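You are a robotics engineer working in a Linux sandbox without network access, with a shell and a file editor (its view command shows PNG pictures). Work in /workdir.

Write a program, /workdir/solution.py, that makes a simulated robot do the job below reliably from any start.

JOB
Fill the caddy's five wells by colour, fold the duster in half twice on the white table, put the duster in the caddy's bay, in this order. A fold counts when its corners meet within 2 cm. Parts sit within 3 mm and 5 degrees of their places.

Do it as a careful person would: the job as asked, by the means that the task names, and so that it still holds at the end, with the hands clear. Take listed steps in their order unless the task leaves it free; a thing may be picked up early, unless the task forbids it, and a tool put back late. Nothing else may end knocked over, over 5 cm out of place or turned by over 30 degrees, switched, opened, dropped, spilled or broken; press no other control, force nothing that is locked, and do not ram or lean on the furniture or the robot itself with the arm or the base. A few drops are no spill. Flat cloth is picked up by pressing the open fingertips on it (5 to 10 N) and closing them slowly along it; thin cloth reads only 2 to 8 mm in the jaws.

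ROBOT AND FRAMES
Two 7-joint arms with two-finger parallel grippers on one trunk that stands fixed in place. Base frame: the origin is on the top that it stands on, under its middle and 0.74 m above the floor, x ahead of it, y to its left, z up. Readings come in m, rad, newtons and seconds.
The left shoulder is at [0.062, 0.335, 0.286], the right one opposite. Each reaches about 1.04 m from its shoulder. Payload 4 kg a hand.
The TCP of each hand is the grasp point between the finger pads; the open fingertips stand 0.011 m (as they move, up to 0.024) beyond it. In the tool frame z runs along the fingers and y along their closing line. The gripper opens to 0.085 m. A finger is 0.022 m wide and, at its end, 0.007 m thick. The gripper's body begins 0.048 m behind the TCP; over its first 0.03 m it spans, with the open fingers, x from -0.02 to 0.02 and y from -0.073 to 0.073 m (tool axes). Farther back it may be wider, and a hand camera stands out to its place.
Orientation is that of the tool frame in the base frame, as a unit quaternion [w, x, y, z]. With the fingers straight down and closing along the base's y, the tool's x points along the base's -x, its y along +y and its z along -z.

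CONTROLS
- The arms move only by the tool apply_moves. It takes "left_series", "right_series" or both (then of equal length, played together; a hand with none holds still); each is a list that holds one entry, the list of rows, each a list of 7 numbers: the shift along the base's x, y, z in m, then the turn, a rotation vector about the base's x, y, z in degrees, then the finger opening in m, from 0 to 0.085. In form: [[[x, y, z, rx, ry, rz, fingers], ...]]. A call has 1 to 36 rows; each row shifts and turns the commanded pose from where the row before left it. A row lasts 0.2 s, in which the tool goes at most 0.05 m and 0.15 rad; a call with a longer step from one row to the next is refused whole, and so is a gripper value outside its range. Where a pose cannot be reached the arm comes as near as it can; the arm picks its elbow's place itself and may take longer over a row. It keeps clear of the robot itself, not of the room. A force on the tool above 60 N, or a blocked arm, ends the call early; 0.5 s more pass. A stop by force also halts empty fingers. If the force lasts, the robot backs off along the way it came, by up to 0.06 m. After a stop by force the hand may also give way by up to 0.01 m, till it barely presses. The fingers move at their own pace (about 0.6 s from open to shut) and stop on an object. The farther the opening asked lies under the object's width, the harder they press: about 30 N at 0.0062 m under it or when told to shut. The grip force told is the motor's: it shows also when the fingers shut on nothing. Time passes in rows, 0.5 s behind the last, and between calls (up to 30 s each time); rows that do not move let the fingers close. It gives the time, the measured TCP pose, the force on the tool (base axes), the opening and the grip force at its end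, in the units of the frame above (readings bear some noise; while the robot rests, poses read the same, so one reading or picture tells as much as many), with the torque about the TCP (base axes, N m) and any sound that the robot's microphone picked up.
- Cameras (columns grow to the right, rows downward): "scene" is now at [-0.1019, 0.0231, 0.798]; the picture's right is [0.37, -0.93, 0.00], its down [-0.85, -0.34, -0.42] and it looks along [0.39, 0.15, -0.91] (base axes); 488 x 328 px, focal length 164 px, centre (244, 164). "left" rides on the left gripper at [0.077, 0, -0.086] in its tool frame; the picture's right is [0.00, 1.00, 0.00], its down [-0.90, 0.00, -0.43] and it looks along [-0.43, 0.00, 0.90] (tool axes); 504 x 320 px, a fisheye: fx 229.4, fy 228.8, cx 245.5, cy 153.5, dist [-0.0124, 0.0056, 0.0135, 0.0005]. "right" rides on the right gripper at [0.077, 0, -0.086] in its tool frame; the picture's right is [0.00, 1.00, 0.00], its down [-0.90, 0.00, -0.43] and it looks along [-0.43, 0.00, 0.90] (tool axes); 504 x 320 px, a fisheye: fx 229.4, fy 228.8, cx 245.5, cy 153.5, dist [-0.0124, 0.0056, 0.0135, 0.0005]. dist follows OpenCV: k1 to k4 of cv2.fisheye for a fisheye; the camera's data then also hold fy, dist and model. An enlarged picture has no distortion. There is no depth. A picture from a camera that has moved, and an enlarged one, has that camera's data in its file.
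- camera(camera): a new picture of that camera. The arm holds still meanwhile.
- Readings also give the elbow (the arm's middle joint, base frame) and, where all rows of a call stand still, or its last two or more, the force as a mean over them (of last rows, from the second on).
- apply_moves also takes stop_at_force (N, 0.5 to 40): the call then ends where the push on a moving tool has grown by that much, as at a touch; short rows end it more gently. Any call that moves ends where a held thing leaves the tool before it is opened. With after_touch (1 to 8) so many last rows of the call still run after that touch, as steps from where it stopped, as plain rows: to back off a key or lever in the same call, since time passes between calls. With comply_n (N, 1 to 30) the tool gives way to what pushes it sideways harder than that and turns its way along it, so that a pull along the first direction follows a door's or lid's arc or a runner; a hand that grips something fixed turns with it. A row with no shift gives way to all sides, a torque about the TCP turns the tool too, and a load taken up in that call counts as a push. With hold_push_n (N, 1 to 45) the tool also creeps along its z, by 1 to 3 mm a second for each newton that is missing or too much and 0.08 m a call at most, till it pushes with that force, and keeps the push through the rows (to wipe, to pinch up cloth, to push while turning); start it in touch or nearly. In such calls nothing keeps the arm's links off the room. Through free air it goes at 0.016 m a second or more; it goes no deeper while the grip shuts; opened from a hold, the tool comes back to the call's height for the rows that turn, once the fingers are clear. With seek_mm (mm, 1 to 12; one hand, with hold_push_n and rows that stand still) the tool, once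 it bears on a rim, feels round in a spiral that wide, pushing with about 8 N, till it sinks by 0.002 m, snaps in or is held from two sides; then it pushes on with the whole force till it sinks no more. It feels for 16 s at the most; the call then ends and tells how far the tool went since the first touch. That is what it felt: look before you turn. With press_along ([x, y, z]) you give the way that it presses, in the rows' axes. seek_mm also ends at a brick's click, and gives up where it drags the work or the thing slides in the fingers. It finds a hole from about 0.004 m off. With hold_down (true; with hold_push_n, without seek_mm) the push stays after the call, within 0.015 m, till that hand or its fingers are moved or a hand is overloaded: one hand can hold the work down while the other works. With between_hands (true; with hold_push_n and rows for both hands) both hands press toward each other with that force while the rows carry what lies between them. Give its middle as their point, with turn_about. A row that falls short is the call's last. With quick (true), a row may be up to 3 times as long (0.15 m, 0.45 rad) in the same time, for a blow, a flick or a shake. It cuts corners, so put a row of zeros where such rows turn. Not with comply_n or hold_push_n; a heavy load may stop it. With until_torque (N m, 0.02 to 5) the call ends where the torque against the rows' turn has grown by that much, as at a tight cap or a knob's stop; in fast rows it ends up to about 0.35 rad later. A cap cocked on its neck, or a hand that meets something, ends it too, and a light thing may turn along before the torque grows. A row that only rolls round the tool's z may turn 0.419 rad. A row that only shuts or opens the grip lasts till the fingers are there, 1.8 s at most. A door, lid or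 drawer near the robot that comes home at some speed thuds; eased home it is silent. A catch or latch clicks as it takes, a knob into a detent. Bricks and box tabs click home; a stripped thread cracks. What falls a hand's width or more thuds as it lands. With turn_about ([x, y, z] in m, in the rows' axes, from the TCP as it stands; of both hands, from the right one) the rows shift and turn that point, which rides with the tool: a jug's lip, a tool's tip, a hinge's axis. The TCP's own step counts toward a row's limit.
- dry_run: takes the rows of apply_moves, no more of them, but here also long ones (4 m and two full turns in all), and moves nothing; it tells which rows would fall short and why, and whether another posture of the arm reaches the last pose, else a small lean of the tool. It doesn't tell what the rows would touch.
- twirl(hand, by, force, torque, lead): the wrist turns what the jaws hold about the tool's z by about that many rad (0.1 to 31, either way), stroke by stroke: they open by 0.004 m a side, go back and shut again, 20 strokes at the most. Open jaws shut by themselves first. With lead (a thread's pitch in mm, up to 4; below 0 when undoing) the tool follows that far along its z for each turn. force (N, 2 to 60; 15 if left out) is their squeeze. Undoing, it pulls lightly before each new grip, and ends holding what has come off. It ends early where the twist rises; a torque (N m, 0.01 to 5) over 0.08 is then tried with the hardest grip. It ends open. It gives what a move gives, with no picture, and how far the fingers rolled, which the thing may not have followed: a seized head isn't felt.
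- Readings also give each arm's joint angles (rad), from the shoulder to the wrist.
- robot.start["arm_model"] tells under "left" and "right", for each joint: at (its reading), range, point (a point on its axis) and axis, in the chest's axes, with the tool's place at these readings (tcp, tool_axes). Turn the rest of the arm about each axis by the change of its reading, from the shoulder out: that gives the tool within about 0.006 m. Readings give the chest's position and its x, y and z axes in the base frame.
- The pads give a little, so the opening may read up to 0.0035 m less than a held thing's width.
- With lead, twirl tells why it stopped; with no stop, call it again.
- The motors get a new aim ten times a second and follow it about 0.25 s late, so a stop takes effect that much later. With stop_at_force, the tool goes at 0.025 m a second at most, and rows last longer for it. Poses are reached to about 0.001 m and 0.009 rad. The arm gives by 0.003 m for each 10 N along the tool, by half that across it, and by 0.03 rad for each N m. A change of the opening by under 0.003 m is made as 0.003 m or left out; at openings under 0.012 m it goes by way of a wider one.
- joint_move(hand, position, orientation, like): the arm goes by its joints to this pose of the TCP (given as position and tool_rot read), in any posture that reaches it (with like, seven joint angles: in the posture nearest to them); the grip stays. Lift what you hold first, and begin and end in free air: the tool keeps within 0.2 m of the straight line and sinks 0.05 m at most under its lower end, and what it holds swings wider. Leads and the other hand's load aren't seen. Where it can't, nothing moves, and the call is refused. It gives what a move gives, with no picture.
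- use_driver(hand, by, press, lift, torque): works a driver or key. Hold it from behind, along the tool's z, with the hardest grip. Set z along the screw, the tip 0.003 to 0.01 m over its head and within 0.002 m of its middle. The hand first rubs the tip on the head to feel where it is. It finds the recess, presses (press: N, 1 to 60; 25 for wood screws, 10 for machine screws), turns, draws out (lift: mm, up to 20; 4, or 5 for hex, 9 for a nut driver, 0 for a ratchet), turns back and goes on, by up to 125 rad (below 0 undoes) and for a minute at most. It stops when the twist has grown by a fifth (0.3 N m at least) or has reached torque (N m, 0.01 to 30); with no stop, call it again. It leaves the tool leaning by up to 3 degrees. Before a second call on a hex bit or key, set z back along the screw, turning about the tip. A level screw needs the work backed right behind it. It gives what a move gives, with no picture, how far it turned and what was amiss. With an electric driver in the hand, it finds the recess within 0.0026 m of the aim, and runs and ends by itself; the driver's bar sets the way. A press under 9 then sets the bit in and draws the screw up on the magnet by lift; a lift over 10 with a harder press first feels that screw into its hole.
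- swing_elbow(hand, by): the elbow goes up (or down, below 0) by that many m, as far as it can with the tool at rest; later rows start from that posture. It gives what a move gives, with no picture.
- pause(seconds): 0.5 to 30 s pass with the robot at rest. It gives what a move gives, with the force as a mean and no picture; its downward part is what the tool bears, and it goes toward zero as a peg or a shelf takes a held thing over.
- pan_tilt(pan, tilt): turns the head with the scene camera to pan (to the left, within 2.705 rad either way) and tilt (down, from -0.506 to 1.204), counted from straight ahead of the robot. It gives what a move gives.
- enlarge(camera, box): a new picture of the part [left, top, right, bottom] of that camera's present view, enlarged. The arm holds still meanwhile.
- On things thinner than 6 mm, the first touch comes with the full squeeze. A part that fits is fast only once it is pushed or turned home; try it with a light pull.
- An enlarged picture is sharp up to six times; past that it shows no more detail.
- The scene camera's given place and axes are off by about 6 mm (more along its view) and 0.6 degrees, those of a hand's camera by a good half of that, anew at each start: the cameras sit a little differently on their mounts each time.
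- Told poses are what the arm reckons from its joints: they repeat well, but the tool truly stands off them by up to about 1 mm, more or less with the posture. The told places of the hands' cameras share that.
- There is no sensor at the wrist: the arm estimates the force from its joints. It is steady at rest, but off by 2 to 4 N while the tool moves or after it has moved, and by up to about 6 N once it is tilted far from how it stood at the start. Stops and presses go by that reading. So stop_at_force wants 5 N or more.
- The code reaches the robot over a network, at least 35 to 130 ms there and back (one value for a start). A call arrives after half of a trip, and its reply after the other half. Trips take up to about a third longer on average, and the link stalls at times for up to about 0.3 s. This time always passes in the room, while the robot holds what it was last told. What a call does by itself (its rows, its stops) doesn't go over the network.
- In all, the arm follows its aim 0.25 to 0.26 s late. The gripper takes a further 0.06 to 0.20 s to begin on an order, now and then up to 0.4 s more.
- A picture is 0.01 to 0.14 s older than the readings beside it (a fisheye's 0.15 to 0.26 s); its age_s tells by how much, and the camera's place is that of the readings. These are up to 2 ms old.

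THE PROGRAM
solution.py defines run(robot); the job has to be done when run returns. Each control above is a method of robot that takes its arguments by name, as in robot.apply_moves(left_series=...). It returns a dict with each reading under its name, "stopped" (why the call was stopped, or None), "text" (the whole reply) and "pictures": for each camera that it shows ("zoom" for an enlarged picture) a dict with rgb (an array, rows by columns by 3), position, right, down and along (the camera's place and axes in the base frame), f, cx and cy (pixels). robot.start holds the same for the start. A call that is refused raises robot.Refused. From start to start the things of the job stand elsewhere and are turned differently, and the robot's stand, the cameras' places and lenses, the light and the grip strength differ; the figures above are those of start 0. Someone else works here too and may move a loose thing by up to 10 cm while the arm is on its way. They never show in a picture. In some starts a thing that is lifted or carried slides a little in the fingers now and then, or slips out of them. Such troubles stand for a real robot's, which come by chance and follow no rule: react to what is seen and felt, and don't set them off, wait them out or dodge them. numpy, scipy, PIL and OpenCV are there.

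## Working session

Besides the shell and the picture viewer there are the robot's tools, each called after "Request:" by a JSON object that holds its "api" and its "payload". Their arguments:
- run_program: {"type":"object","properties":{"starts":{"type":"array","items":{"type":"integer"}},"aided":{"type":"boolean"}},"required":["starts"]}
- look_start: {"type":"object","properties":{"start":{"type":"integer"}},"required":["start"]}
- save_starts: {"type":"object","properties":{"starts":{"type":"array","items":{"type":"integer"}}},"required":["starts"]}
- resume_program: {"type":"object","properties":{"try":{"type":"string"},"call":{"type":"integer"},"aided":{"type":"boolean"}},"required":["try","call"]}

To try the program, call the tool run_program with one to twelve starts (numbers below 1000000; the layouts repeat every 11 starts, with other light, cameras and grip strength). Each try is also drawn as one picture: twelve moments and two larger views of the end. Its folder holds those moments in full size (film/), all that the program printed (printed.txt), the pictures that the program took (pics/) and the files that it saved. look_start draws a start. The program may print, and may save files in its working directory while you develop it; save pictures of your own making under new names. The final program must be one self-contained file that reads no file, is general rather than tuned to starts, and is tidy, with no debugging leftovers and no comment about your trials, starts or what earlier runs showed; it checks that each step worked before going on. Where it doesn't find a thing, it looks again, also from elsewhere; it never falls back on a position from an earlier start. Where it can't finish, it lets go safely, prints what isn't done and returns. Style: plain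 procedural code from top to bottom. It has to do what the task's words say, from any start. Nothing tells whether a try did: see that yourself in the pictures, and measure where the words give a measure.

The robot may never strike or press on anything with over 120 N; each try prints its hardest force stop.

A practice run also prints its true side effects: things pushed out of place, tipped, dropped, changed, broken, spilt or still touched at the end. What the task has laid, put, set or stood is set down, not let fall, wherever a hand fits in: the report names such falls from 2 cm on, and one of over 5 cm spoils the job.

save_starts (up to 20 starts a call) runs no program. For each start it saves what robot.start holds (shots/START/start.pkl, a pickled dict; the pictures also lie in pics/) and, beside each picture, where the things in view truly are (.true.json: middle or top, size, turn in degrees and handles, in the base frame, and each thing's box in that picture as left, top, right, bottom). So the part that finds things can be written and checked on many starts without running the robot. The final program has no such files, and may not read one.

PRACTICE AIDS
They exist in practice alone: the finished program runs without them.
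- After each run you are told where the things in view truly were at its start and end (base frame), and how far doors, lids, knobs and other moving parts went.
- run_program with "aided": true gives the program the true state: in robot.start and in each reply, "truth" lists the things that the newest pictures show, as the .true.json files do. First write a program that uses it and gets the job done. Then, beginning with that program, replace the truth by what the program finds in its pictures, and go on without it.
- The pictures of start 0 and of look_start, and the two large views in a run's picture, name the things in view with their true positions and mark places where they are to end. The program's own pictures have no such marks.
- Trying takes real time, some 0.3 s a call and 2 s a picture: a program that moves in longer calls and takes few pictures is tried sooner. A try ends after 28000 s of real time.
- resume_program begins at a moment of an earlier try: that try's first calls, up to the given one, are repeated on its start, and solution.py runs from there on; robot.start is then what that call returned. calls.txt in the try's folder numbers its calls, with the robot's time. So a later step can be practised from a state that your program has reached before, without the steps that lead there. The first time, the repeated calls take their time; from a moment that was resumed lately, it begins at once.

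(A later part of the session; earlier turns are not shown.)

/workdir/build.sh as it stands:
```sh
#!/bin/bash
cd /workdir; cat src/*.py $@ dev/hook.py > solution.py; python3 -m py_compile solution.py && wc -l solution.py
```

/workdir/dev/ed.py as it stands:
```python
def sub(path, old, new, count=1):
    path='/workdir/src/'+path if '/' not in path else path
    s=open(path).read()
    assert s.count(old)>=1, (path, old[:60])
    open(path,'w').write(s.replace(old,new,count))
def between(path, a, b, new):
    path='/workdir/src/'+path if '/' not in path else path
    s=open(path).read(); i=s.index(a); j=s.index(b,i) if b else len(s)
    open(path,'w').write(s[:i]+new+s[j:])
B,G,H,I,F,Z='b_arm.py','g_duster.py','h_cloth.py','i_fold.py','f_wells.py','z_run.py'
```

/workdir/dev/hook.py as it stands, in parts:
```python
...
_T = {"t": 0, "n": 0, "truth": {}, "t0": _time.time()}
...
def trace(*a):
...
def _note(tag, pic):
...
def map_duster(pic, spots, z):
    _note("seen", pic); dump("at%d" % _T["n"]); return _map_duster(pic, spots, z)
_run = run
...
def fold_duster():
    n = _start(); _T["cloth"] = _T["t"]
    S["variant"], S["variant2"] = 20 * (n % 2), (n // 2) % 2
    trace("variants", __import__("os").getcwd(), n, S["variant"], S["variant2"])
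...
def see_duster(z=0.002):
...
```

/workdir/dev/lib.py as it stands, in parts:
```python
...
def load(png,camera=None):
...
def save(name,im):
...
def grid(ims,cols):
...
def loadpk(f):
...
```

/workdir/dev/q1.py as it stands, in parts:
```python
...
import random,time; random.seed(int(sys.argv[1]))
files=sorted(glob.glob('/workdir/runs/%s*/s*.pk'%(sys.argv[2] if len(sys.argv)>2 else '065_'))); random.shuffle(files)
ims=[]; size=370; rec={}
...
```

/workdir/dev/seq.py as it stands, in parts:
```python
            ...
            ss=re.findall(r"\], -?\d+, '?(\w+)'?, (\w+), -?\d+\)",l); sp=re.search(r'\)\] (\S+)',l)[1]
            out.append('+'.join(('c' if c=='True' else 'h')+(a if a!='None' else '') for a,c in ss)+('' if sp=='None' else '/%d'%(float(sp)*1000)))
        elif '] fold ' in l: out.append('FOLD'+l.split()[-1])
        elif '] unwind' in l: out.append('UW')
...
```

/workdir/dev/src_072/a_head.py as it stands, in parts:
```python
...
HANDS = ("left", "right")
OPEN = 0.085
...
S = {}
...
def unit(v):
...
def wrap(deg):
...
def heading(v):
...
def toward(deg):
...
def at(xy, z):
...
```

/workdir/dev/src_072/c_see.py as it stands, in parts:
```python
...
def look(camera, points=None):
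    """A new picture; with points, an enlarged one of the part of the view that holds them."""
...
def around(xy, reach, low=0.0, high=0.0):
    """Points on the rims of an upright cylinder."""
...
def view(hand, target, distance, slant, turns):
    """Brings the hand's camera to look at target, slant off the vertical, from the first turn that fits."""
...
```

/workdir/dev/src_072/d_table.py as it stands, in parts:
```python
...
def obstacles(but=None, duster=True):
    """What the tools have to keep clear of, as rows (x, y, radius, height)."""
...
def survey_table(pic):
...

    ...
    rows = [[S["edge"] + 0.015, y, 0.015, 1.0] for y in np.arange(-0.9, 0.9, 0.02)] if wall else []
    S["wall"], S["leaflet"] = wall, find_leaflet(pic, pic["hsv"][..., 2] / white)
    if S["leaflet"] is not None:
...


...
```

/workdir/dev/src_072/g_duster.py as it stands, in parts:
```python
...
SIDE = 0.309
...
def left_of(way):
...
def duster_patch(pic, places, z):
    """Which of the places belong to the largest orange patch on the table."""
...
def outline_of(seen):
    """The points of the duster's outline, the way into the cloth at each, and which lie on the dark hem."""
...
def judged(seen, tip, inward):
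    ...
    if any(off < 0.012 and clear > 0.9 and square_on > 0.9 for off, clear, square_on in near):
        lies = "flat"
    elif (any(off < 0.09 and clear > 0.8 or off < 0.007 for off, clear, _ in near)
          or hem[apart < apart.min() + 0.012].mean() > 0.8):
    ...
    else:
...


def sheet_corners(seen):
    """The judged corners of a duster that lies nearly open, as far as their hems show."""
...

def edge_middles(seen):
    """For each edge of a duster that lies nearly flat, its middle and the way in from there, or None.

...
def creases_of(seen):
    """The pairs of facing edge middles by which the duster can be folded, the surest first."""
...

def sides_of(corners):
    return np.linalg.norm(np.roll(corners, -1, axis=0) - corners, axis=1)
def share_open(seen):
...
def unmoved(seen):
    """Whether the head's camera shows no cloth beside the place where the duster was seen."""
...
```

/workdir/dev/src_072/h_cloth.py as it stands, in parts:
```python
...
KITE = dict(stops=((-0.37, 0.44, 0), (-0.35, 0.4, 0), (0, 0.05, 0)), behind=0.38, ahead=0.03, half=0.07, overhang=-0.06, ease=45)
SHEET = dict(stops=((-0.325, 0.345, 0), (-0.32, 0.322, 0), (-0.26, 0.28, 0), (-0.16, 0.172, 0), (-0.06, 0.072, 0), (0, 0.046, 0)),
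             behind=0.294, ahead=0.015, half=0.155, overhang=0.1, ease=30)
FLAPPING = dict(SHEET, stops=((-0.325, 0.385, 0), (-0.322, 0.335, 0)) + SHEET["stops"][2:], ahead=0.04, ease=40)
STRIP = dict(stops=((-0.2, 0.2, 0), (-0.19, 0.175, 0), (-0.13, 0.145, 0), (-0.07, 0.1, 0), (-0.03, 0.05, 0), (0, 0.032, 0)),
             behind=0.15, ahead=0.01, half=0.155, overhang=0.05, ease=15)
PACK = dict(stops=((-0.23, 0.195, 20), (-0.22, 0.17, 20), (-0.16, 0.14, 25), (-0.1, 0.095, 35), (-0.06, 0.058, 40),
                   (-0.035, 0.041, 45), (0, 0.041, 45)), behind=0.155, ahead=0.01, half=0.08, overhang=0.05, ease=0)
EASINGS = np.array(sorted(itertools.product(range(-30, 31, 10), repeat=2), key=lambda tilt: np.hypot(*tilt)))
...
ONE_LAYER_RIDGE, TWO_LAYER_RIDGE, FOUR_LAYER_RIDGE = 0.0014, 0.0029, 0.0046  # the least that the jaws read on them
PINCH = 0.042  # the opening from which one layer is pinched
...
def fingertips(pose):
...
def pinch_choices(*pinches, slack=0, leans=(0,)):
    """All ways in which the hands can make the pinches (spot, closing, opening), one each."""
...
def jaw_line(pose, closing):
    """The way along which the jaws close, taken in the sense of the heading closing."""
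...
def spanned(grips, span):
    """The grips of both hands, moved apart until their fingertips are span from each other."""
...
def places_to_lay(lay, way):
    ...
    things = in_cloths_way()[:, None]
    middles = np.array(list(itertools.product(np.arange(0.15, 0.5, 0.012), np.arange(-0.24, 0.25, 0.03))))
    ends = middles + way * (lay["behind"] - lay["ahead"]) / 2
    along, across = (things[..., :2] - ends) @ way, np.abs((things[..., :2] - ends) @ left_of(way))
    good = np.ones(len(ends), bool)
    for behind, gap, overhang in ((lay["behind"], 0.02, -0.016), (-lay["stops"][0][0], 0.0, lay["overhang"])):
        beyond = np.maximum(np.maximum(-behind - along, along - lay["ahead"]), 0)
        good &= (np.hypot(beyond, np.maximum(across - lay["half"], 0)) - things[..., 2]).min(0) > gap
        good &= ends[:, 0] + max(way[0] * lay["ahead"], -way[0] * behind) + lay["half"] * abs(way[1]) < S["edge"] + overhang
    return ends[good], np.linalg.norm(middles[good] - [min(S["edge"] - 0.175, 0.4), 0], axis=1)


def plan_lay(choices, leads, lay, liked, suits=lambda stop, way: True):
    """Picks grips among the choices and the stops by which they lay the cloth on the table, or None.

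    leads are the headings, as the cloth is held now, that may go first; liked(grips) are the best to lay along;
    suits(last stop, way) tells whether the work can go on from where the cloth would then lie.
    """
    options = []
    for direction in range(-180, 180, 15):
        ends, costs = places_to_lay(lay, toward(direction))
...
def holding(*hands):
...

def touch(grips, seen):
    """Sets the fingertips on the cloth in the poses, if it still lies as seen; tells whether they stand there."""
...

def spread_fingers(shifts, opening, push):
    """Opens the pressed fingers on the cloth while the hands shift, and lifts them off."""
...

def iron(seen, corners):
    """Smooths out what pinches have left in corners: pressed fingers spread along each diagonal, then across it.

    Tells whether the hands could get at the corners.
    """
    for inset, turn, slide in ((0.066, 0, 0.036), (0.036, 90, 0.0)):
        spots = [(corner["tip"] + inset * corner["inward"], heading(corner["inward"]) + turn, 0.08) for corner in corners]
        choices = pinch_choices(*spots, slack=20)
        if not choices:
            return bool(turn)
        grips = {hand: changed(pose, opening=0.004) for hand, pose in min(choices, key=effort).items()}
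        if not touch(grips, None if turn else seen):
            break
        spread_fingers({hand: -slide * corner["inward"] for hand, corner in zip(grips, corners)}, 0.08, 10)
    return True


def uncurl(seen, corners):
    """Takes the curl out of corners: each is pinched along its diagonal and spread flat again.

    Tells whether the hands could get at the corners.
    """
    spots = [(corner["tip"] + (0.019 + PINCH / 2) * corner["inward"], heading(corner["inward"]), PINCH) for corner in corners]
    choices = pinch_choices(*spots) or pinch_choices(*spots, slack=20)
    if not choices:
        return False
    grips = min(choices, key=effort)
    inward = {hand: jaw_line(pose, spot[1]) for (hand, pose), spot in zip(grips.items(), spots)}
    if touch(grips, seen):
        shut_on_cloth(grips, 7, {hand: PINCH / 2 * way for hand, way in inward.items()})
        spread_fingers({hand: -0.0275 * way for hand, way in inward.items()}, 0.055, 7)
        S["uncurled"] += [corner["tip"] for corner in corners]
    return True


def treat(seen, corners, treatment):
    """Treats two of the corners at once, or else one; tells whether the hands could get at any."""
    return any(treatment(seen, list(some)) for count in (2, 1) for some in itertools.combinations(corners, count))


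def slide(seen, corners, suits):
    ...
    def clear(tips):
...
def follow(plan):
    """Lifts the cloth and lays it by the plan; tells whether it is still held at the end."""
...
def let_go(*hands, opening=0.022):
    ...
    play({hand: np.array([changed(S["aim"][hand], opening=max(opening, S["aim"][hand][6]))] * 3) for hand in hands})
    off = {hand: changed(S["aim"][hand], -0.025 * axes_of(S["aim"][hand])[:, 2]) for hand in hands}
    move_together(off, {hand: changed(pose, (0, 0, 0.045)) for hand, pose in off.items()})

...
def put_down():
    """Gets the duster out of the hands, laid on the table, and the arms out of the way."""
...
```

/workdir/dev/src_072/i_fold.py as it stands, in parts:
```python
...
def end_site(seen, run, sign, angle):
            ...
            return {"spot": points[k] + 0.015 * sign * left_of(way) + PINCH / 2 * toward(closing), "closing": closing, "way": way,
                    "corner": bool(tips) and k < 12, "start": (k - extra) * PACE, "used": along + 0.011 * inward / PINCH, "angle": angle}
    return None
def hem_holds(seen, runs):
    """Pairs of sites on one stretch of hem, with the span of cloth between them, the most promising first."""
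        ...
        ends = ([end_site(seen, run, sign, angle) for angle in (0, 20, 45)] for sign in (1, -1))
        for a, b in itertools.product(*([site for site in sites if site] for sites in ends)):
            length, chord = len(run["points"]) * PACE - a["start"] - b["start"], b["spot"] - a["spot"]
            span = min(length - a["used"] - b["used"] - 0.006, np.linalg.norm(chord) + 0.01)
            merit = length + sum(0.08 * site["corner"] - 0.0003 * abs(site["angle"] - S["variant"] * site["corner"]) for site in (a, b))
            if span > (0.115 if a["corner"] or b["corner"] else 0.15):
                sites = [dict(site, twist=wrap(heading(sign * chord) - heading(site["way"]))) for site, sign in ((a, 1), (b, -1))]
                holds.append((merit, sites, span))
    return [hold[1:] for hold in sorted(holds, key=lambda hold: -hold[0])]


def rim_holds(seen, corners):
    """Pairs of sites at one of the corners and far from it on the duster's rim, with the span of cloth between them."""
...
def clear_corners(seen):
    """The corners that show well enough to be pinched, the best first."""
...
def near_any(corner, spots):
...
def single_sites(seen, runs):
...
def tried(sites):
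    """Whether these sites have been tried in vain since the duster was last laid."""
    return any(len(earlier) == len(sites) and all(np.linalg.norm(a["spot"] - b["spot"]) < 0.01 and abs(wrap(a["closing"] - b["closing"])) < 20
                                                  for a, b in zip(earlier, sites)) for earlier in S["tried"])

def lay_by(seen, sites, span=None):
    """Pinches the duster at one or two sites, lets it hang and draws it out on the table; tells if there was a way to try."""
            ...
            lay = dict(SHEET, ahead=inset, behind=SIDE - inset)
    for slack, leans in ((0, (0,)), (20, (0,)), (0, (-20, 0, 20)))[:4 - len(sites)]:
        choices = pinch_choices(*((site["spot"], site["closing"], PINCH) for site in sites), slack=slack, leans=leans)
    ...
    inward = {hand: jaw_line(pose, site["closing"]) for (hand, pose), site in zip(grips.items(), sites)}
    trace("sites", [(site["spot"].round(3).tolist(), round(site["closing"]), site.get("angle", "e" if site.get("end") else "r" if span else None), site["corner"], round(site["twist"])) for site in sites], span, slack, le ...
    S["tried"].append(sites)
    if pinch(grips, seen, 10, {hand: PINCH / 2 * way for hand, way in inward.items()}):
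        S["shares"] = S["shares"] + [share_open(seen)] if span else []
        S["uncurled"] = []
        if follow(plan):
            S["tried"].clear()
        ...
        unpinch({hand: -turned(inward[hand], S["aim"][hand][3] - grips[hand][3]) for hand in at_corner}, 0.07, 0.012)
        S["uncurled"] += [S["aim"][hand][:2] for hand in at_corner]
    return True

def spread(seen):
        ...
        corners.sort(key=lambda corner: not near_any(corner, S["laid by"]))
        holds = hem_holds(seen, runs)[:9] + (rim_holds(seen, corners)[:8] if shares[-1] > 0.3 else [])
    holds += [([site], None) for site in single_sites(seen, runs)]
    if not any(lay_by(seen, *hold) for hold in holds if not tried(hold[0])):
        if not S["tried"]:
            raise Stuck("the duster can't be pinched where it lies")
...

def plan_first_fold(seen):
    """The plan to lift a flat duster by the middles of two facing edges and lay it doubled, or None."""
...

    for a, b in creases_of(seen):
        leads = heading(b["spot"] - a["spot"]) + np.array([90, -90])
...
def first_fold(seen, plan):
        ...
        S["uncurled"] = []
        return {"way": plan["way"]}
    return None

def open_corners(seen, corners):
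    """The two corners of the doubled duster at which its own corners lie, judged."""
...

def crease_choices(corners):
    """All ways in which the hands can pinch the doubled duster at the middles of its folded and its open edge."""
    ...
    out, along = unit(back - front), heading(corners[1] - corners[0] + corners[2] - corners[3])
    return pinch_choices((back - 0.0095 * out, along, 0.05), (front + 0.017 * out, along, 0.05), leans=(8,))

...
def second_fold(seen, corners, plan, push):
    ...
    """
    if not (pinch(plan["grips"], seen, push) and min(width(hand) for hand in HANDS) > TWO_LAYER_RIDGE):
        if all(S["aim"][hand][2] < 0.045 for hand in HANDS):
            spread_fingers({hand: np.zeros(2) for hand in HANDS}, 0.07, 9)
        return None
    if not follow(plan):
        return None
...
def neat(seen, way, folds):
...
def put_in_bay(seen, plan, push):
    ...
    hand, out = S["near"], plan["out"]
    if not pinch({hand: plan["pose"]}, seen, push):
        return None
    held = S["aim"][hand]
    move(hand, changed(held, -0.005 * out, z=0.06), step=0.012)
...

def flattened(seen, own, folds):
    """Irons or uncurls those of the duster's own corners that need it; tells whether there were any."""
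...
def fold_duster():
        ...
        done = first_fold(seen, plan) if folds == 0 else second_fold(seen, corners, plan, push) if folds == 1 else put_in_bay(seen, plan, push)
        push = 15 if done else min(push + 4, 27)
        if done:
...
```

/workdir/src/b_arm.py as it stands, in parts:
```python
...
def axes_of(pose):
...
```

```bash
cd /workdir && cat > /tmp/e2.py <<'EOF'
exec(open('/workdir/dev/ed.py').read())
sub('d_table.py','''    S["wall"], S["leaflet"] = wall,''','''    S["brink"] = (np.array([0.36, 0.44]), -90) if wall else (np.array([S["edge"], 0.0]), 180)
    S["wall"], S["leaflet"] = wall,''')
# ---- seeing
sub(G,'''        lies = "flat"
''','''        lies, close = "flat", outline[apart < apart.min() + 0.015]
        tip = close[np.argsort(close @ inward)[:3]].mean(0)
''')
between(G,'def edge_middles','def sides_of','''def creases_of(seen, tips):
    """The two pairs of facing edge middles, each with the way in from there, by which a flat duster can be folded."""
    outline, middles = outline_of(seen)[0], []
    for a, b in zip(tips, np.roll(tips, -1, axis=0)):
        middle, inward = (a + b) / 2, left_of(unit(b - a))
        near = outline[np.argsort(np.linalg.norm(outline - middle, axis=1))[:20]]
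        middles.append({"spot": middle + inward * np.mean((near - middle) @ inward), "inward": inward})
    return sorted(zip(middles, middles[2:]), key=lambda pair: abs(pair[0]["inward"][0]))


def slackest(corners):
    """The two corners of the open duster that lie too close to each other by the most, and by how much."""
    tips = np.array([corner["tip"] for corner in corners])
    skew = np.linalg.norm(tips[0] - tips[2]) - np.linalg.norm(tips[1] - tips[3])
    lacks = [(SIDE - side, k, k - 3) for k, side in enumerate(sides_of(tips))] + [(0.66 * skew, 1, 3), (-0.66 * skew, 0, 2)]
    lack, a, b = max(lacks)
    return [corners[a], corners[b]], lack


def corner_heights(seen, corners):
    """How high the corners of the open duster stand, by how its outline differs in a view from the side."""
    hand, tips = S["near"], np.array([corner["tip"] for corner in corners])
    if view(hand, at(tips.mean(0), 0), 0.38, 45, (90, -90, 120, -120, 60, -60, 150, -150, 180)):
        side = map_duster(look(hand, [around(tip, 0.04) for tip in tips]), tips, 0.002)
    return true_heights(tips)


''')
# ---- cloth
between(H,'SHEET = dict','STRIP = dict','''SHEET = dict(stops=((-0.31, 0.33, 0), (-0.305, 0.3, 0), (-0.26, 0.265, 0), (-0.16, 0.165, 0), (-0.06, 0.072, 0), (0, 0.046, 0)),
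             behind=0.265, ahead=0.044, half=0.155, overhang=0.1, ease=30)
FLAPPING = dict(SHEET, stops=((-0.325, 0.385, 0), (-0.322, 0.335, 0), (-0.26, 0.28, 0)) + SHEET["stops"][3:], behind=0.294, ahead=0.04, ease=40)
OVER_EDGE = dict(FLAPPING, stops=((-0.35, 0.36, 0), (-0.35, 0.19, 0), (-0.27, 0.17, 0), (-0.17, 0.1, 0), (-0.09, 0.065, 0), (0, 0.046, 0)),
                 behind=0.265, ahead=0.044, inland=0.29)
''')
between(H,'    middles = np.array(list(itertools.product(np.arange(0.15, 0.5, 0.012)','def plan_lay','''    middles = np.array(list(itertools.product(np.arange(0.15, 0.5, 0.012), np.arange(-0.24, 0.25, 0.03))))
    ends = middles + way * (lay["behind"] - lay["ahead"]) / 2
    if "inland" in lay:
        brink, inland = S["brink"]
        ends = brink + lay["inland"] * way + np.outer(np.arange(-0.12, 0.121, 0.015), left_of(way))
        middles = ends - way * (lay["behind"] - lay["ahead"]) / 2
    along, across = (things[..., :2] - ends) @ way, np.abs((things[..., :2] - ends) @ left_of(way))
    good = np.full(len(ends), "inland" not in lay or way @ toward(inland) > 0.99)
    for behind, gap, overhang in ((lay["behind"], 0.02, -0.016), (-lay["stops"][0][0], 0.0, lay["overhang"])):
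        beyond = np.maximum(np.maximum(-behind - along, along - lay["ahead"]), 0)
        good &= (np.hypot(beyond, np.maximum(across - lay["half"], 0)) - things[..., 2]).min(0) > gap
        good &= ends[:, 0] + max(way[0] * lay["ahead"], -way[0] * behind) + lay["half"] * abs(way[1]) < S["edge"] + overhang
    return ends[good], np.linalg.norm(middles[good] - [min(S["edge"] - 0.175, 0.4), 0], axis=1)


''')
between(H,'def touch(','def spread_fingers','''def touch(grips, seen, sweeps=None):
    """Sets the fingertips on the cloth in the poses, if it still lies as seen; tells whether they stand there.

    With sweeps, the hands come down aslant, from that far before their places.
    """
    before = {hand: changed(pose, -sweeps[hand]) for hand, pose in grips.items()} if sweeps else grips
    if not travel_together({hand: changed(pose, z=0.085) for hand, pose in before.items()}, 0.1, obstacles(duster=False)):
        return False
    if seen and not unmoved(seen):
        return False
    if sweeps:
        move_together({hand: changed(pose, z=0.05) for hand, pose in before.items()},
                      {hand: changed(pose, 0.2 * sweeps[hand], z=0.033) for hand, pose in before.items()},
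                      {hand: changed(pose, z=0.029) for hand, pose in grips.items()}, step=0.008)
    come_down(grips)
    return True


def come_down(grips):
    move_together({hand: changed(pose, z=min(0.045, S["aim"][hand][2])) for hand, pose in grips.items()})
    for hand in grips:
        move(hand, changed(S["aim"][hand], z=0.005), step=0.004, stop_at_force=5)


def shut_on_cloth(grips, push, drifts=None):
    """Shuts the pressed fingers slowly along the cloth while the hands drift."""
    starts, opening = dict(S["aim"]), max(pose[6] for pose in grips.values())
    shares = [1, *np.arange(opening, 0.009, -0.0063) / opening, 0]
    for _ in range(2):
        play({hand: np.array([changed(starts[hand], drifts[hand] * (1 - share) if drifts else (), S["aim"][hand][2], pose[6] * share)
                              for share in shares]) for hand, pose in grips.items()}, hold_push_n=push, press_along=[0, 0, -1])
        if not S["now"]["stopped"]:
            break
        shares = np.linspace(min(1, max(width(hand) for hand in grips) / opening), 0, 4)
    rest()
    trace("pinched", [(hand, round(float(measured(hand)[2]), 4), width(hand)) for hand in grips], push)


def pinch(grips, seen, push, drifts=None, most=OPEN):
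    """Pinches the cloth in the poses, if it still lies as seen; tells whether the jaws hold it.

    Jaws that come up empty try harder; jaws that read over most are propped open by a fold and bite again.
    """
    if not touch(grips, seen):
        return False
    empty = grips
    for tries in range(3):
        if tries:
            move_together({hand: changed(S["aim"][hand], z=0.036, opening=0.012) for hand in empty},
                          {hand: changed(pose, z=0.05) for hand, pose in empty.items()})
            come_down(empty)
        shut_on_cloth(empty, push + 4 * tries, drifts)
        empty = {hand: pose for hand, pose in grips.items() if width(hand) < ONE_LAYER_RIDGE}
        if not empty:
            break
    propped = {hand: changed(S["aim"][hand], z=0.034, opening=0.034) for hand in grips if width(hand) > most}
    if propped:
        move_together({hand: changed(pose, z=0.032, opening=0.0) for hand, pose in propped.items()}, propped, propped)
        come_down(propped)
        shut_on_cloth(propped, push)
    return holding(*grips)


''')
between(H,'def iron(','def treat(','''def iron(seen, corners):
    """Smooths out what pinches have left in corners: pressed fingers spread along each diagonal, then across it.

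    Tells whether the hands could get at the corners.
    """
    for inset, turn, shift in ((0.066, 0, 0.036), (0.036, 90, 0.0)):
        spots = [(corner["tip"] + inset * corner["inward"], heading(corner["inward"]) + turn, 0.08) for corner in corners]
        choices = pinch_choices(*spots, slack=20)
        if not choices:
            return bool(turn)
        grips = {hand: changed(pose, opening=0.004) for hand, pose in min(choices, key=effort).items()}
        trace("iron", [corner["tip"] for corner in corners])
        if not touch(grips, None if turn else seen):
            break
        spread_fingers({hand: -shift * corner["inward"] for hand, corner in zip(grips, corners)}, 0.08, 10)
    return True


def uncurl(seen, corners):
    """Takes the curl out of corners: each is pinched along its diagonal and spread flat again.

    Tells whether the hands could get at the corners.
    """
    inset, opening = (0.01, 0.032) if S["variant"] else (0.019, PINCH)
    spots = [(corner["tip"] + (inset + opening / 2) * corner["inward"], heading(corner["inward"]), opening) for corner in corners]
    choices = pinch_choices(*spots) or pinch_choices(*spots, slack=20)
    if not choices:
        return False
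    grips = min(choices, key=effort)
    inward = {hand: jaw_line(pose, spot[1]) for (hand, pose), spot in zip(grips.items(), spots)}
    trace("uncurl", inset, [corner["tip"] for corner in corners])
    if touch(grips, seen, {hand: -0.025 * way for hand, way in inward.items()}):
        shut_on_cloth(grips, 7, {hand: opening / 2 * way for hand, way in inward.items()})
        spread_fingers({hand: -(opening / 2 + 0.0065) * way for hand, way in inward.items()}, opening + 0.013, 7)
    return True


def stretch(seen, corners, by):
    """Draws the cloth between two corners taut: the hands press on them and move apart. Tells whether they could get at them."""
    spots = [(corner["tip"] + 0.035 * corner["inward"], heading(corner["inward"]) + 90, 0.02) for corner in corners]
    choices = pinch_choices(*spots, slack=20) or pinch_choices(*spots, slack=60)
    if not choices:
        return False
    grips, way = min(choices, key=effort), unit(corners[0]["tip"] - corners[1]["tip"])
    trace("stretch", by, [corner["tip"] for corner in corners])
    if touch(grips, seen):
        spread_fingers({hand: sign * by / 2 * way for hand, sign in zip(grips, (1, -1))}, 0.02, 6)
    return True


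''')
sub(H,'-0.025 * axes_of(S["aim"][hand])[:, 2]) for hand in hands}\n    move_together(off, {hand: changed(pose, (0, 0, 0.045))','-0.045 * axes_of(S["aim"][hand])[:, 2]) for hand in hands}\n    move_together(off, {hand: changed(pose, (0, 0, 0.03))')
sub(H,'behind=0.155, ahead=0.01, half=0.08','behind=0.14, ahead=0.025, half=0.08')
# ---- folding
sub(I,'"used": along + 0.011 * inward / PINCH, "angle": angle}','"used": along, "angle": angle}')
sub(I,'''        for a, b in itertools.product(*([site for site in sites if site] for sites in ends)):''','''        options = []
        for a, b in itertools.product(*([site for site in sites if site] for sites in ends)):''')
sub(I,'S["variant"] * site["corner"]','45 * site["corner"]')
sub(I,'''                holds.append((merit, sites, span))
''','''                options.append((merit, sites, span))
        holds += sorted(options, key=lambda hold: -hold[0])[:3]
''')
sub(I,'def rim_holds(','''def corner_holds(seen):
    """Pairs of sites at two neighbouring corners, with the span of cloth between them; first those from which whole sides hang."""
    cloth, holds = seen["places"][seen["patch"]], []
    for pair in itertools.permutations(clear_corners(seen), 2):
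        chord = pair[1]["tip"] - pair[0]["tip"]
        twists = [wrap(heading(chord) + angle - heading(corner["inward"])) for corner, angle in zip(pair, (45, 135))]
        if 0.26 < np.linalg.norm(chord) < 0.325 and np.abs(twists).max() < 25:
            sites = [{"spot": corner["tip"] + (0.02 + PINCH / 2) * corner["inward"], "closing": heading(corner["inward"]),
                      "corner": True, "twist": twist, "angle": "C"} for corner, twist in zip(pair, twists)]
            sides = [cloth[np.abs((cloth - corner["tip"]) @ unit(chord)) < 0.03] - corner["tip"] for corner in pair]
            merit = min((side @ left_of(unit(chord))).max() for side in sides)
            holds.append((merit - 0.05 * all(near_any(corner, S["laid by"]) for corner in pair), sites, SIDE - 0.093))
    return [hold[1:] for hold in sorted(holds, key=lambda hold: -hold[0])]


def rim_holds(''')
sub(I,'''    return any(len(earlier) == len(sites) and all(np.linalg.norm(a["spot"] - b["spot"]) < 0.01''','''    return any(len(earlier) == len(sites) and all(np.linalg.norm(a["spot"] - b["spot"]) < 0.01''')
between(I,'def lay_by(','    for slack, leans in','''def lay_by(seen, lay, sites, span=None):
    """Pinches the duster at one or two sites, lets it hang and draws it out on the table; tells if there was a way to try."""
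    def as_held(grips):
        held = {hand: changed(pose, (*PINCH / 2 * jaw_line(pose, site["closing"]), 0, site["twist"]), opening=0.0)
                for (hand, pose), site in zip(grips.items(), sites)}
        return spanned(held, span) if span else held

    leads, liked = [heading(sites[0]["spot"] - seen["places"][seen["patch"]].mean(0))], kite_headings
    if span:
        leads, liked = [heading(sites[1]["spot"] - sites[0]["spot"]) - 90], lambda grips: S["brink"][1] + np.array([0, 90])
''')
sub(I,'span, slack, leans)\n','span, slack, leans, "OVER" if lay is OVER_EDGE else "")\n')
sub(I,'''        S["uncurled"] = []
        if follow(plan):''','''        if follow(plan):''')
sub(I,'''        S["uncurled"] += [S["aim"][hand][:2] for hand in at_corner]
''','')
between(I,'''        holds = hem_holds(seen, runs)[:9]''','''        if not S["tried"]:''','''        pairs = corner_holds(seen)
        holds = [(OVER_EDGE, *hold) for hold in pairs]
        for sites, span in pairs + hem_holds(seen, runs)[:9] + (rim_holds(seen, corners)[:8] if shares[-1] > 0.3 else []):
            holds += [(lay, sites, span) for lay in (OVER_EDGE, SHEET if all(site["corner"] for site in sites) else FLAPPING)]
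    holds += [(KITE, [site]) for site in single_sites(seen, runs)]
    if not any(lay_by(seen, *hold) for hold in holds if not tried(hold[1])):
''')
sub(I,'def plan_first_fold(seen):','def plan_first_fold(seen, corners):')
sub(I,'for a, b in creases_of(seen):','for a, b in creases_of(seen, np.array([corner["tip"] for corner in corners])):')
sub(I,'''        S["uncurled"] = []
        return {"way": plan["way"]}''','''        return {"way": plan["way"]}''')
between(I,'def open_corners','def crease_choices','')
sub(I,'along, 0.05), (front + 0.017 * out, along, 0.05)','along, OPEN), (front + 0.017 * out, along, OPEN)')
sub(I,'''    if not (pinch(plan["grips"], seen, push) and min(width(hand) for hand in HANDS) > TWO_LAYER_RIDGE):
        if all(S["aim"][hand][2] < 0.045 for hand in HANDS):
            spread_fingers({hand: np.zeros(2) for hand in HANDS}, 0.07, 9)
        return None
''','''    if not (pinch(plan["grips"], seen, push, most=0.0095) and width(list(plan["grips"])[1]) > TWO_LAYER_RIDGE):
        if all(S["aim"][hand][2] < 0.045 for hand in HANDS):
            spread_fingers({hand: np.zeros(2) for hand in HANDS}, OPEN, 9)
        return None
    peek("gathered", *plan["grips"])
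''')
sub(I,'''    if not pinch({hand: plan["pose"]}, seen, push):
        return None
''','''    if not pinch({hand: plan["pose"]}, seen, push, {hand: -0.04 * out}, most=0.0104):
        return None
    peek("packed", hand)
''')
between(I,'def flattened(','''        else:
            planner''','''def flaw_of(seen, corners):
    """What keeps the four corners of the open duster from being folded, as a way to mend it; None if nothing does."""
    rough = [corner for corner in corners if corner["lies"] == "rough"]
    if rough:
        return lambda: S["touch-ups"] < 3 and treat(seen, rough, uncurl if S["touch-ups"] == 2 else iron)
    pair, lack = slackest(corners)
    trace("lack", lack, sides_of(np.array([corner["tip"] for corner in corners])))
    if lack < 0.015:
        raised = [corner for corner, height in zip(corners, corner_heights(seen, corners)) if height > 0.0075]
        if raised:
            return lambda: treat(seen, raised, uncurl)
    return (lambda: stretch(seen, pair, lack + 0.003)) if lack > 0.006 else None


def fold_duster():
    S.update({"heap": np.zeros((0, 4)), "tried": [], "shares": [], "laid by": [], "touch-ups": 0})
    folds, laid, push = 0, None, 12
    for _ in range(120):
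        put_down()
        seen = see_duster(0.002 + 0.003 * folds)
        corners = neat(seen, laid["way"], folds) if folds else None
        if corners is None:
            folds, own = 0, sheet_corners(seen)
        trace("round", folds, share_open(seen), [] if folds else [corner["lies"] for corner in own])
        if folds == 0:
            shown = len(own) == 4 and all(corner["lies"] != "hidden" for corner in own)
            mend = flaw_of(seen, own) if shown else None
            if mend and S["touch-ups"] < 8 and mend():
                S["touch-ups"] += 1
                continue
            plan = plan_first_fold(seen, own) if shown and not mend else None
            if plan is None:
                park(*HANDS)
                spread(seen)
                S["touch-ups"] = 0
                continue
''')
sub(I,'push = 15 if done else min(push + 4, 27)','push = 12 if done else min(push + 4, 24)')
sub('/workdir/dev/hook.py','''    _note("seen", pic);''','''    _note("seen" if pic["camera"] == "scene" or z > 0.01 else "side", pic);''')
open('/workdir/dev/hook.py','a').write('''def peek(tag, *hands):
    for hand in hands: _note(tag, look(hand))
def true_heights(tips):
    c = np.array(_T["truth"]["duster"]["own_corners"])
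    return [c[np.argmin(np.linalg.norm(c[:, :2] - tip, axis=1)), 2] for tip in tips]
''')
EOF
python3 /tmp/e2.py && ./build.sh && grep -n "uncurled\|ironings" src/*.py; sed -n 1,30p dev/f3.py
```

```text
2574 solution.py
__name__='x'
exec(open('/workdir/dev/tv.py').read())
np.set_printoptions(precision=1,suppress=True,linewidth=200)
R=[]
for f in sorted(glob.glob('/workdir/runs/07[2-9]*/s*.pk')+glob.glob('/workdir/runs/067*/s*.pk')):
    p,t=loadpk(f)
    if t.get('lies_open',0)<0.88: continue
    S.update(pickle.load(open(os.path.dirname(f)+'/wells.pkl','rb')))
    spots=MAP[duster_patch(p,MAP,0.002)]; seen=map_duster(p,spots,0.002); tc=np.array(t['own_corners']); cam=p['pose'][0]
    row=[]
    for c in seen['corners']:
        if c['clear']<0.9: continue
        app=cam[:2]+(tc[:,:2]-cam[:2])*((cam[2]-0.002)/(cam[2]-tc[:,2]))[:,None]
        k=np.argmin(np.linalg.norm(app-c['tip'],axis=1)); e=(c['tip']-app[k])*1000
        if np.linalg.norm(e)<15: row.append((e,c['inward'],tc[k,2]*1000))
    if len(row)>=3:
        m=np.mean([r[0] for r in row],0)
        print(f[14:-3],'mean',m,[(int(z),round(float(e@i),1),round(float(e@left_of(i)),1)) for e,i,z in row])
        R+=[(z,e@i,e@left_of(i),*(e-m)) for e,i,z in row]
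R=np.array(R); 
for a,b in((0,3),(3,9),(9,30)): r=R[(R[:,0]>=a)&(R[:,0]<b)]; print(a,b,len(r),r.mean(0),r.std(0))
```

```bash
cd /workdir && cat > /tmp/e3.py <<'EOF'
exec(open('/workdir/dev/ed.py').read())
sub(I,'''                park(*HANDS)
                spread(seen)''','''                spread(seen)''')
sub(H,'''    before = {hand: changed(pose, -sweeps''','''    park(*(hand for hand in HANDS if hand not in grips))
    before = {hand: changed(pose, -sweeps''')
EOF
python3 /tmp/e3.py; cat > dev/q4.py <<'EOF'
__name__='x'
exec(open('/workdir/dev/tv.py').read())
import random,time; random.seed(int(sys.argv[1]))
files=sorted(glob.glob('/workdir/runs/%s*/s*.pk'%sys.argv[2])); random.shuffle(files)
ims=[]; size=370; rec={}
def pinch(grips,seen,push=7,drifts=None): rec['grips']=grips; rec['drifts']=drifts; return False
def trace(*a):
    if a[0] in('sites','plan'): rec[a[0]]=a[1:]
    if a[0]=='no plan': rec['no']=rec.get('no',0)+1
def let_go(*a,**k): pass
def move_together(*a,**k): pass
for f in files:
    d=pickle.load(open(os.path.dirname(f)+'/wells.pkl','rb')); S.clear(); S.update(d); S['heap']=np.zeros((0,4)); S['tried']=[]; S.update({'shares':[],'laid by':[]})
    if len(sys.argv)>4 and S['wall']!=(sys.argv[4]=='B'): continue
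    S["brink"] = (np.array([0.36, 0.44]), -90) if S['wall'] else (np.array([S["edge"], 0.0]), 180)
    p,t=loadpk(f)
    if t.get('lies_open',0)<float(sys.argv[3]) or p['camera']!='scene': continue
    spots=MAP[duster_patch(p,MAP,0.002)]
    if len(spots)<50: continue
    seen=map_duster(p,spots,0.002); rec.clear(); t0=time.time()
    try: spread(seen)
    except Stuck as e: print(e)
    print(f[14:-3],round(time.time()-t0,1),rec.get('no'),[s[2:] for s in rec.get('sites',[[]])[0]],rec.get('sites',[0])[-1],rec.get('plan',[0]*4)[1:4])
    im=draw(seen,t,[],'',size=size); mid=seen['places'][seen['patch']].mean(0)
    px=lambda q: tuple(int(round(v)) for v in ((np.asarray(q)[:2]-mid+0.22)/(0.44/size))[::-1])
    for hand,pose in rec.get('grips',{}).items():
        w=unit(rec['drifts'][hand]); c=fingertips(pose)
        for s,col in ((1,(0,0,0)),(-1,(255,255,255))): cv2.line(im,px(c+s*w*0.0245-0.011*left_of(w)),px(c+s*w*0.0245+0.011*left_of(w)),col,4)
        cv2.putText(im,hand[0],px(c),0,0.5,(0,255,255),1)
    cv2.putText(im,f[23:-3]+' '+str(rec.get('sites',[0])[-1]),(3,14),0,0.5,(0,255,255),1)
    ims.append(im)
    if len(ims)==20: break
save('m',grid(ims,5))
EOF
python3 dev/q4.py 1 072 0.6
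```

```text
072_start19/s06 2.3 2 [(0, False, 30), (45, True, 0)]  (np.float64(66.75030205172402), array([-0.26, -0.97]), array([ 0.32112998, -0.06267258]))
072_start20/s25 1.7 2 [('C', True, 1), ('C', True, 1)] OVER (np.float64(-91.14591409786965), array([-1., -0.]), array([ 2.00000000e-01, -3.55147572e-17]))
072_start13/s13 8.4 4 [('C', True, -8), ('C', True, 12)]  (np.float64(-96.94437360693348), array([0.97, 0.26]), array([0.4727348, 0.1185995]))
072_start14/s17 1.6 2 [('C', True, -5), ('C', True, -5)] OVER (np.float64(96.3410155688959), array([-1., -0.]), array([ 1.50000000e-01, -3.55147572e-17]))
072_start20/s24 0.2 None [('C', True, 1), ('C', True, 1)] OVER (np.float64(-91.82578225041495), array([-1., -0.]), array([ 2.00000000e-01, -3.55147572e-17]))
072_start20/s22 0.2 None [('C', True, 0), ('C', True, 0)] OVER (np.float64(-90.0), array([-1., -0.]), array([ 2.00000000e-01, -3.55147572e-17]))
072_start13/s16 10.2 4 [('C', True, -1), ('C', True, -1)]  (np.float64(1.3861022678853772), array([0., 1.]), array([0.402 , 0.2305]))
072_start12/s15 0.2 None [('C', True, 7), ('C', True, -3)] OVER (np.float64(-107.54244751621675), array([-1., -0.]), array([ 2.00000000e-01, -3.55147572e-17]))
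072_start19/s13 10.5 2 [(45, True, 1), (0, False, -8)]  (np.float64(-12.827106005036683), array([ 0., -1.]), array([ 0.39 , -0.097]))
072_start20/s23 0.2 None [('C', True, 2), ('C', True, 2)] OVER (np.float64(-92.34719146806799), array([-1., -0.]), array([ 2.00000000e-01, -3.55147572e-17]))
072_start20/s10 0.3 None [('C', True, -2), ('C', True, -2)] OVER (np.float64(2.519721552317918), array([-1., -0.]), array([ 2.00000000e-01, -3.55147572e-17]))
072_start17/s03 0.2 None [('C', True, 7), ('C', True, -13)] OVER (np.float64(23.62830897601276), array([-1., -0.]), array([ 1.50000000e-01, -3.55147572e-17]))
072_start19/s10 10.4 4 [('C', True, 19), ('C', True, 19)]  (np.float64(5.6765353598700585), array([ 0., -1.]), array([ 0.39  , -0.1105]))
072_start13/s14 9.3 2 [('r', True, 0), ('r', False, 0)]  (np.float64(-11.0), array([ 0., -1.]), array([ 0.402, -0.007]))
072_start22/s10 3.2 4 [('C', True, 9), ('C', True, -6)]  (np.float64(-74.90673794126323), array([ 0.26, -0.97]), array([ 0.2625995, -0.0467348]))
072_start22/s24 3.0 4 [('C', True, 8), ('C', True, 8)]  (np.float64(-75.04874301785102), array([ 0.26, -0.97]), array([ 0.2625995, -0.0467348]))
072_start13/s19 3.0 2 [(45, True, -3), (0, False, -14)]  (np.float64(99.54155332940093), array([ 0., -1.]), array([ 0.402, -0.007]))
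072_start14/s21 4.0 4 [('C', True, -1), ('C', True, -1)]  (np.float64(81.27652658930668), array([0., 1.]), array([0.258 , 0.1105]))
072_start16/s21 0.2 None [(45, True, 8), (0, False, -8)] OVER (np.float64(12.646218712197054), array([-1., -0.]), array([ 1.57500000e-01, -3.55147572e-17]))
072_start16/s15 0.5 1 [(0, False, 22), (45, True, 1)] OVER (np.float64(89.39289262007338), array([-1., -0.]), array([ 1.57500000e-01, -3.55147572e-17]))
```

```bash
cd /workdir && cat > dev/q5.py <<'EOF'
__name__='x'
exec(open('/workdir/dev/tv.py').read())
import time
np.set_printoptions(precision=3,suppress=True,linewidth=200)
def trace(*a):
    if a[0] not in('pinched',): print('   ',*a)
def in_reach(p): return True
def play(paths,**k):
    for h,p in paths.items():
        rows=np.array(rows_of(S['aim'][h],p)); assert np.linalg.norm(rows[:,:3],axis=1).max()<0.05 and np.linalg.norm(rows[:,3:6],axis=1).max()<8.6,rows
        S['aim'][h]=p[-1].copy()
    return True
def rest(*a): pass
def unmoved(s): return True
def raise_elbow(h): pass
def width(h): return 0.003
def peek(*a): pass
def look(h,pts=None): return p
def true_heights(tips):
    c=np.array(t['own_corners']); return [c[np.argmin(np.linalg.norm(c[:, :2] - tip, axis=1)), 2] for tip in tips]
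for f in sorted(glob.glob('/workdir/runs/%s*/s*.pk'%sys.argv[1])):
    p,t=loadpk(f)
    if t.get('lies_open',0)<0.9 or p['camera']!='scene': continue
    S.clear(); S.update(pickle.load(open(os.path.dirname(f)+'/wells.pkl','rb'))); S.update({"heap": np.zeros((0, 4)), "tried": [], "shares": [], "laid by": [], "touch-ups": 0,'variant':1}); S['now']['stopped']=None
    S["brink"] = (np.array([0.36, 0.44]), -90) if S['wall'] else (np.array([S["edge"], 0.0]), 180)
    seen=map_duster(p,MAP[duster_patch(p,MAP,0.002)],0.002); own=sheet_corners(seen)
    shown = len(own) == 4 and all(corner["lies"] != "hidden" for corner in own)
    if not shown: continue
    tc=np.array(t['own_corners']); d=np.linalg.norm(tc[:,None]-tc,axis=2)
    print(f[14:-3],[c['lies'] for c in own],np.sort(d[np.triu_indices(4,1)]),tc[:,2]); t0=time.time()
    mend=flaw_of(seen,own)
    if mend: print('  mend',mend())
    else:
        plan=plan_first_fold(seen,own); print('  fold',plan is not None and first_fold(seen,plan))
    print('  %.1fs'%(time.time()-t0))
EOF
python3 dev/q5.py 072 2>&1 | cut -c1-200 | tail -80
```

```text
072_start14/s15 ['rough', 'flat', 'flat', 'flat'] [0.287 0.29  0.291 0.306 0.389 0.441] [0.001 0.003 0.001 0.012]
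    iron [array([ 0.112, -0.142])]
    iron [array([ 0.112, -0.142])]
  mend True
  0.1s
072_start14/s16 ['rough', 'flat', 'flat', 'flat'] [0.287 0.306 0.306 0.307 0.412 0.44 ] [0.003 0.004 0.001 0.018]
    iron [array([ 0.084, -0.15 ])]
    iron [array([ 0.084, -0.15 ])]
  mend True
  0.1s
072_start14/s17 ['rough', 'flat', 'flat', 'flat'] [0.277 0.302 0.306 0.31  0.404 0.439] [0.002 0.004 0.001 0.018]
    iron [array([ 0.082, -0.152])]
    iron [array([ 0.082, -0.152])]
  mend True
  0.1s
072_start14/s18 ['rough', 'flat', 'flat', 'flat'] [0.283 0.303 0.308 0.31  0.41  0.44 ] [0.003 0.004 0.001 0.015]
    iron [array([ 0.071, -0.155])]
    iron [array([ 0.071, -0.155])]
  mend True
  0.1s
072_start14/s19 ['rough', 'flat', 'flat', 'flat'] [0.288 0.303 0.305 0.308 0.408 0.442] [0.002 0.004 0.001 0.015]
    iron [array([ 0.07 , -0.155])]
    iron [array([ 0.07 , -0.155])]
  mend True
  0.1s
072_start17/s07 ['flat', 'flat', 'flat', 'flat'] [0.303 0.305 0.305 0.306 0.425 0.437] [0.001 0.005 0.001 0.014]
    lack 0.006560841747559998 [0.302 0.307 0.311 0.306]
    uncurl 0.01 [array([0.403, 0.14 ])]
  mend True
  1.2s
072_start17/s08 ['flat', 'flat', 'flat', 'flat'] [0.306 0.31  0.311 0.314 0.434 0.443] [0.001 0.005 0.001 0.01 ]
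    lack 0.004000000000000059 [0.31  0.314 0.315 0.305]
    uncurl 0.01 [array([0.408, 0.145])]
  mend True
  1.3s
072_start17/s25 ['flat', 'flat', 'flat', 'flat'] [0.291 0.292 0.305 0.307 0.399 0.444] [0.005 0.008 0.001 0.022]
    lack 0.022162385404324348 [0.304 0.293 0.305 0.308]
    stretch 0.025162385404324347 [array([ 0.415, -0.117]), array([0.116, 0.164])]
  mend True
  0.1s
072_start17/s26 ['flat', 'rough', 'flat', 'flat'] [0.29  0.301 0.303 0.312 0.405 0.446] [0.004 0.008 0.001 0.009]
    iron [array([ 0.419, -0.13 ])]
    iron [array([ 0.419, -0.13 ])]
  mend True
  0.1s
072_start17/s28 ['flat', 'flat', 'rough', 'rough'] [0.244 0.292 0.3   0.31  0.4   0.409] [0.001 0.008 0.001 0.009]
    iron [array([0.414, 0.141]), array([0.142, 0.14 ])]
    iron [array([0.414, 0.141]), array([0.142, 0.14 ])]
  mend True
  0.7s
072_start20/s08 ['rough', 'flat', 'flat', 'flat'] [0.296 0.298 0.304 0.313 0.412 0.443] [0.001 0.001 0.001 0.001]
    iron [array([ 0.154, -0.119])]
    iron [array([ 0.154, -0.119])]
  mend True
  0.1s
072_start20/s09 ['flat', 'flat', 'flat', 'flat'] [0.304 0.306 0.311 0.312 0.43  0.442] [0.001 0.001 0.001 0.001]
    lack 0.008545383283290565 [0.304 0.306 0.302 0.307]
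    stretch 0.011545383283290564 [array([ 0.151, -0.147]), array([0.463, 0.141])]
  mend True
  2.0s
072_start20/s10 ['flat', 'flat', 'flat', 'flat'] [0.31  0.311 0.312 0.316 0.437 0.447] [0.001 0.001 0.001 0.001]
    lack 0.006957603871484484 [0.307 0.312 0.308 0.308]
    stretch 0.009957603871484484 [array([ 0.153, -0.148]), array([0.472, 0.143])]
  mend True
  1.8s
072_start20/s23 ['flat', 'flat', 'flat', 'rough'] [0.289 0.294 0.296 0.307 0.398 0.44 ] [0.008 0.005 0.001 0.013]
    iron [array([0.184, 0.134])]
    iron [array([0.184, 0.134])]
  mend True
  0.1s
072_start20/s24 ['flat', 'flat', 'flat', 'flat'] [0.295 0.295 0.304 0.306 0.412 0.436] [0.009 0.002 0.001 0.013]
    lack 0.017150343117861122 [0.308 0.307 0.295 0.292]
    stretch 0.02015034311786112 [array([0.164, 0.153]), array([ 0.154, -0.139])]
  mend True
  0.1s
072_start20/s25 ['flat', 'flat', 'flat', 'flat'] [0.303 0.305 0.306 0.308 0.421 0.443] [0.008 0.002 0.001 0.013]
    lack 0.013019157063466494 [0.309 0.308 0.306 0.299]
    uncurl 0.01 [array([ 0.457, -0.136]), array([0.458, 0.172])]
  mend True
  1.8s
```

```bash
cd /workdir && sed -i 's/^_CAP = .*/_CAP = 600/' dev/hook.py && sed -i 's/S\["variant"\], S\["variant2"\] = 20 \* (n % 2)/S["variant"], S["variant2"] = (n % 2)/' dev/hook.py && ./build.sh && python3 - <<'EOF'
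exec(open('/workdir/dev/ed.py').read())
p='/workdir/dev/seq.py'
sub(p,"+('' if sp=='None' else '/%d'%(float(sp)*1000)))","+('' if sp=='None' else '/%d'%(float(sp)*1000))+('^' if 'OVER' in l else ''))")
sub(p,"        elif '] fold ' in l:","        elif '] iron' in l: out.append('iron')\n        elif '] uncurl' in l: out.append('unc%d'%l.count('array'))\n        elif '] stretch' in l: out.append('str%d'%(float(l.split()[3])*1000))\n        elif '] lack' in l: out.append('L%d'%(float(l.split()[3])*1000))\n        elif '] fold ' in l:")
EOF
```

```text
2574 solution.py
```

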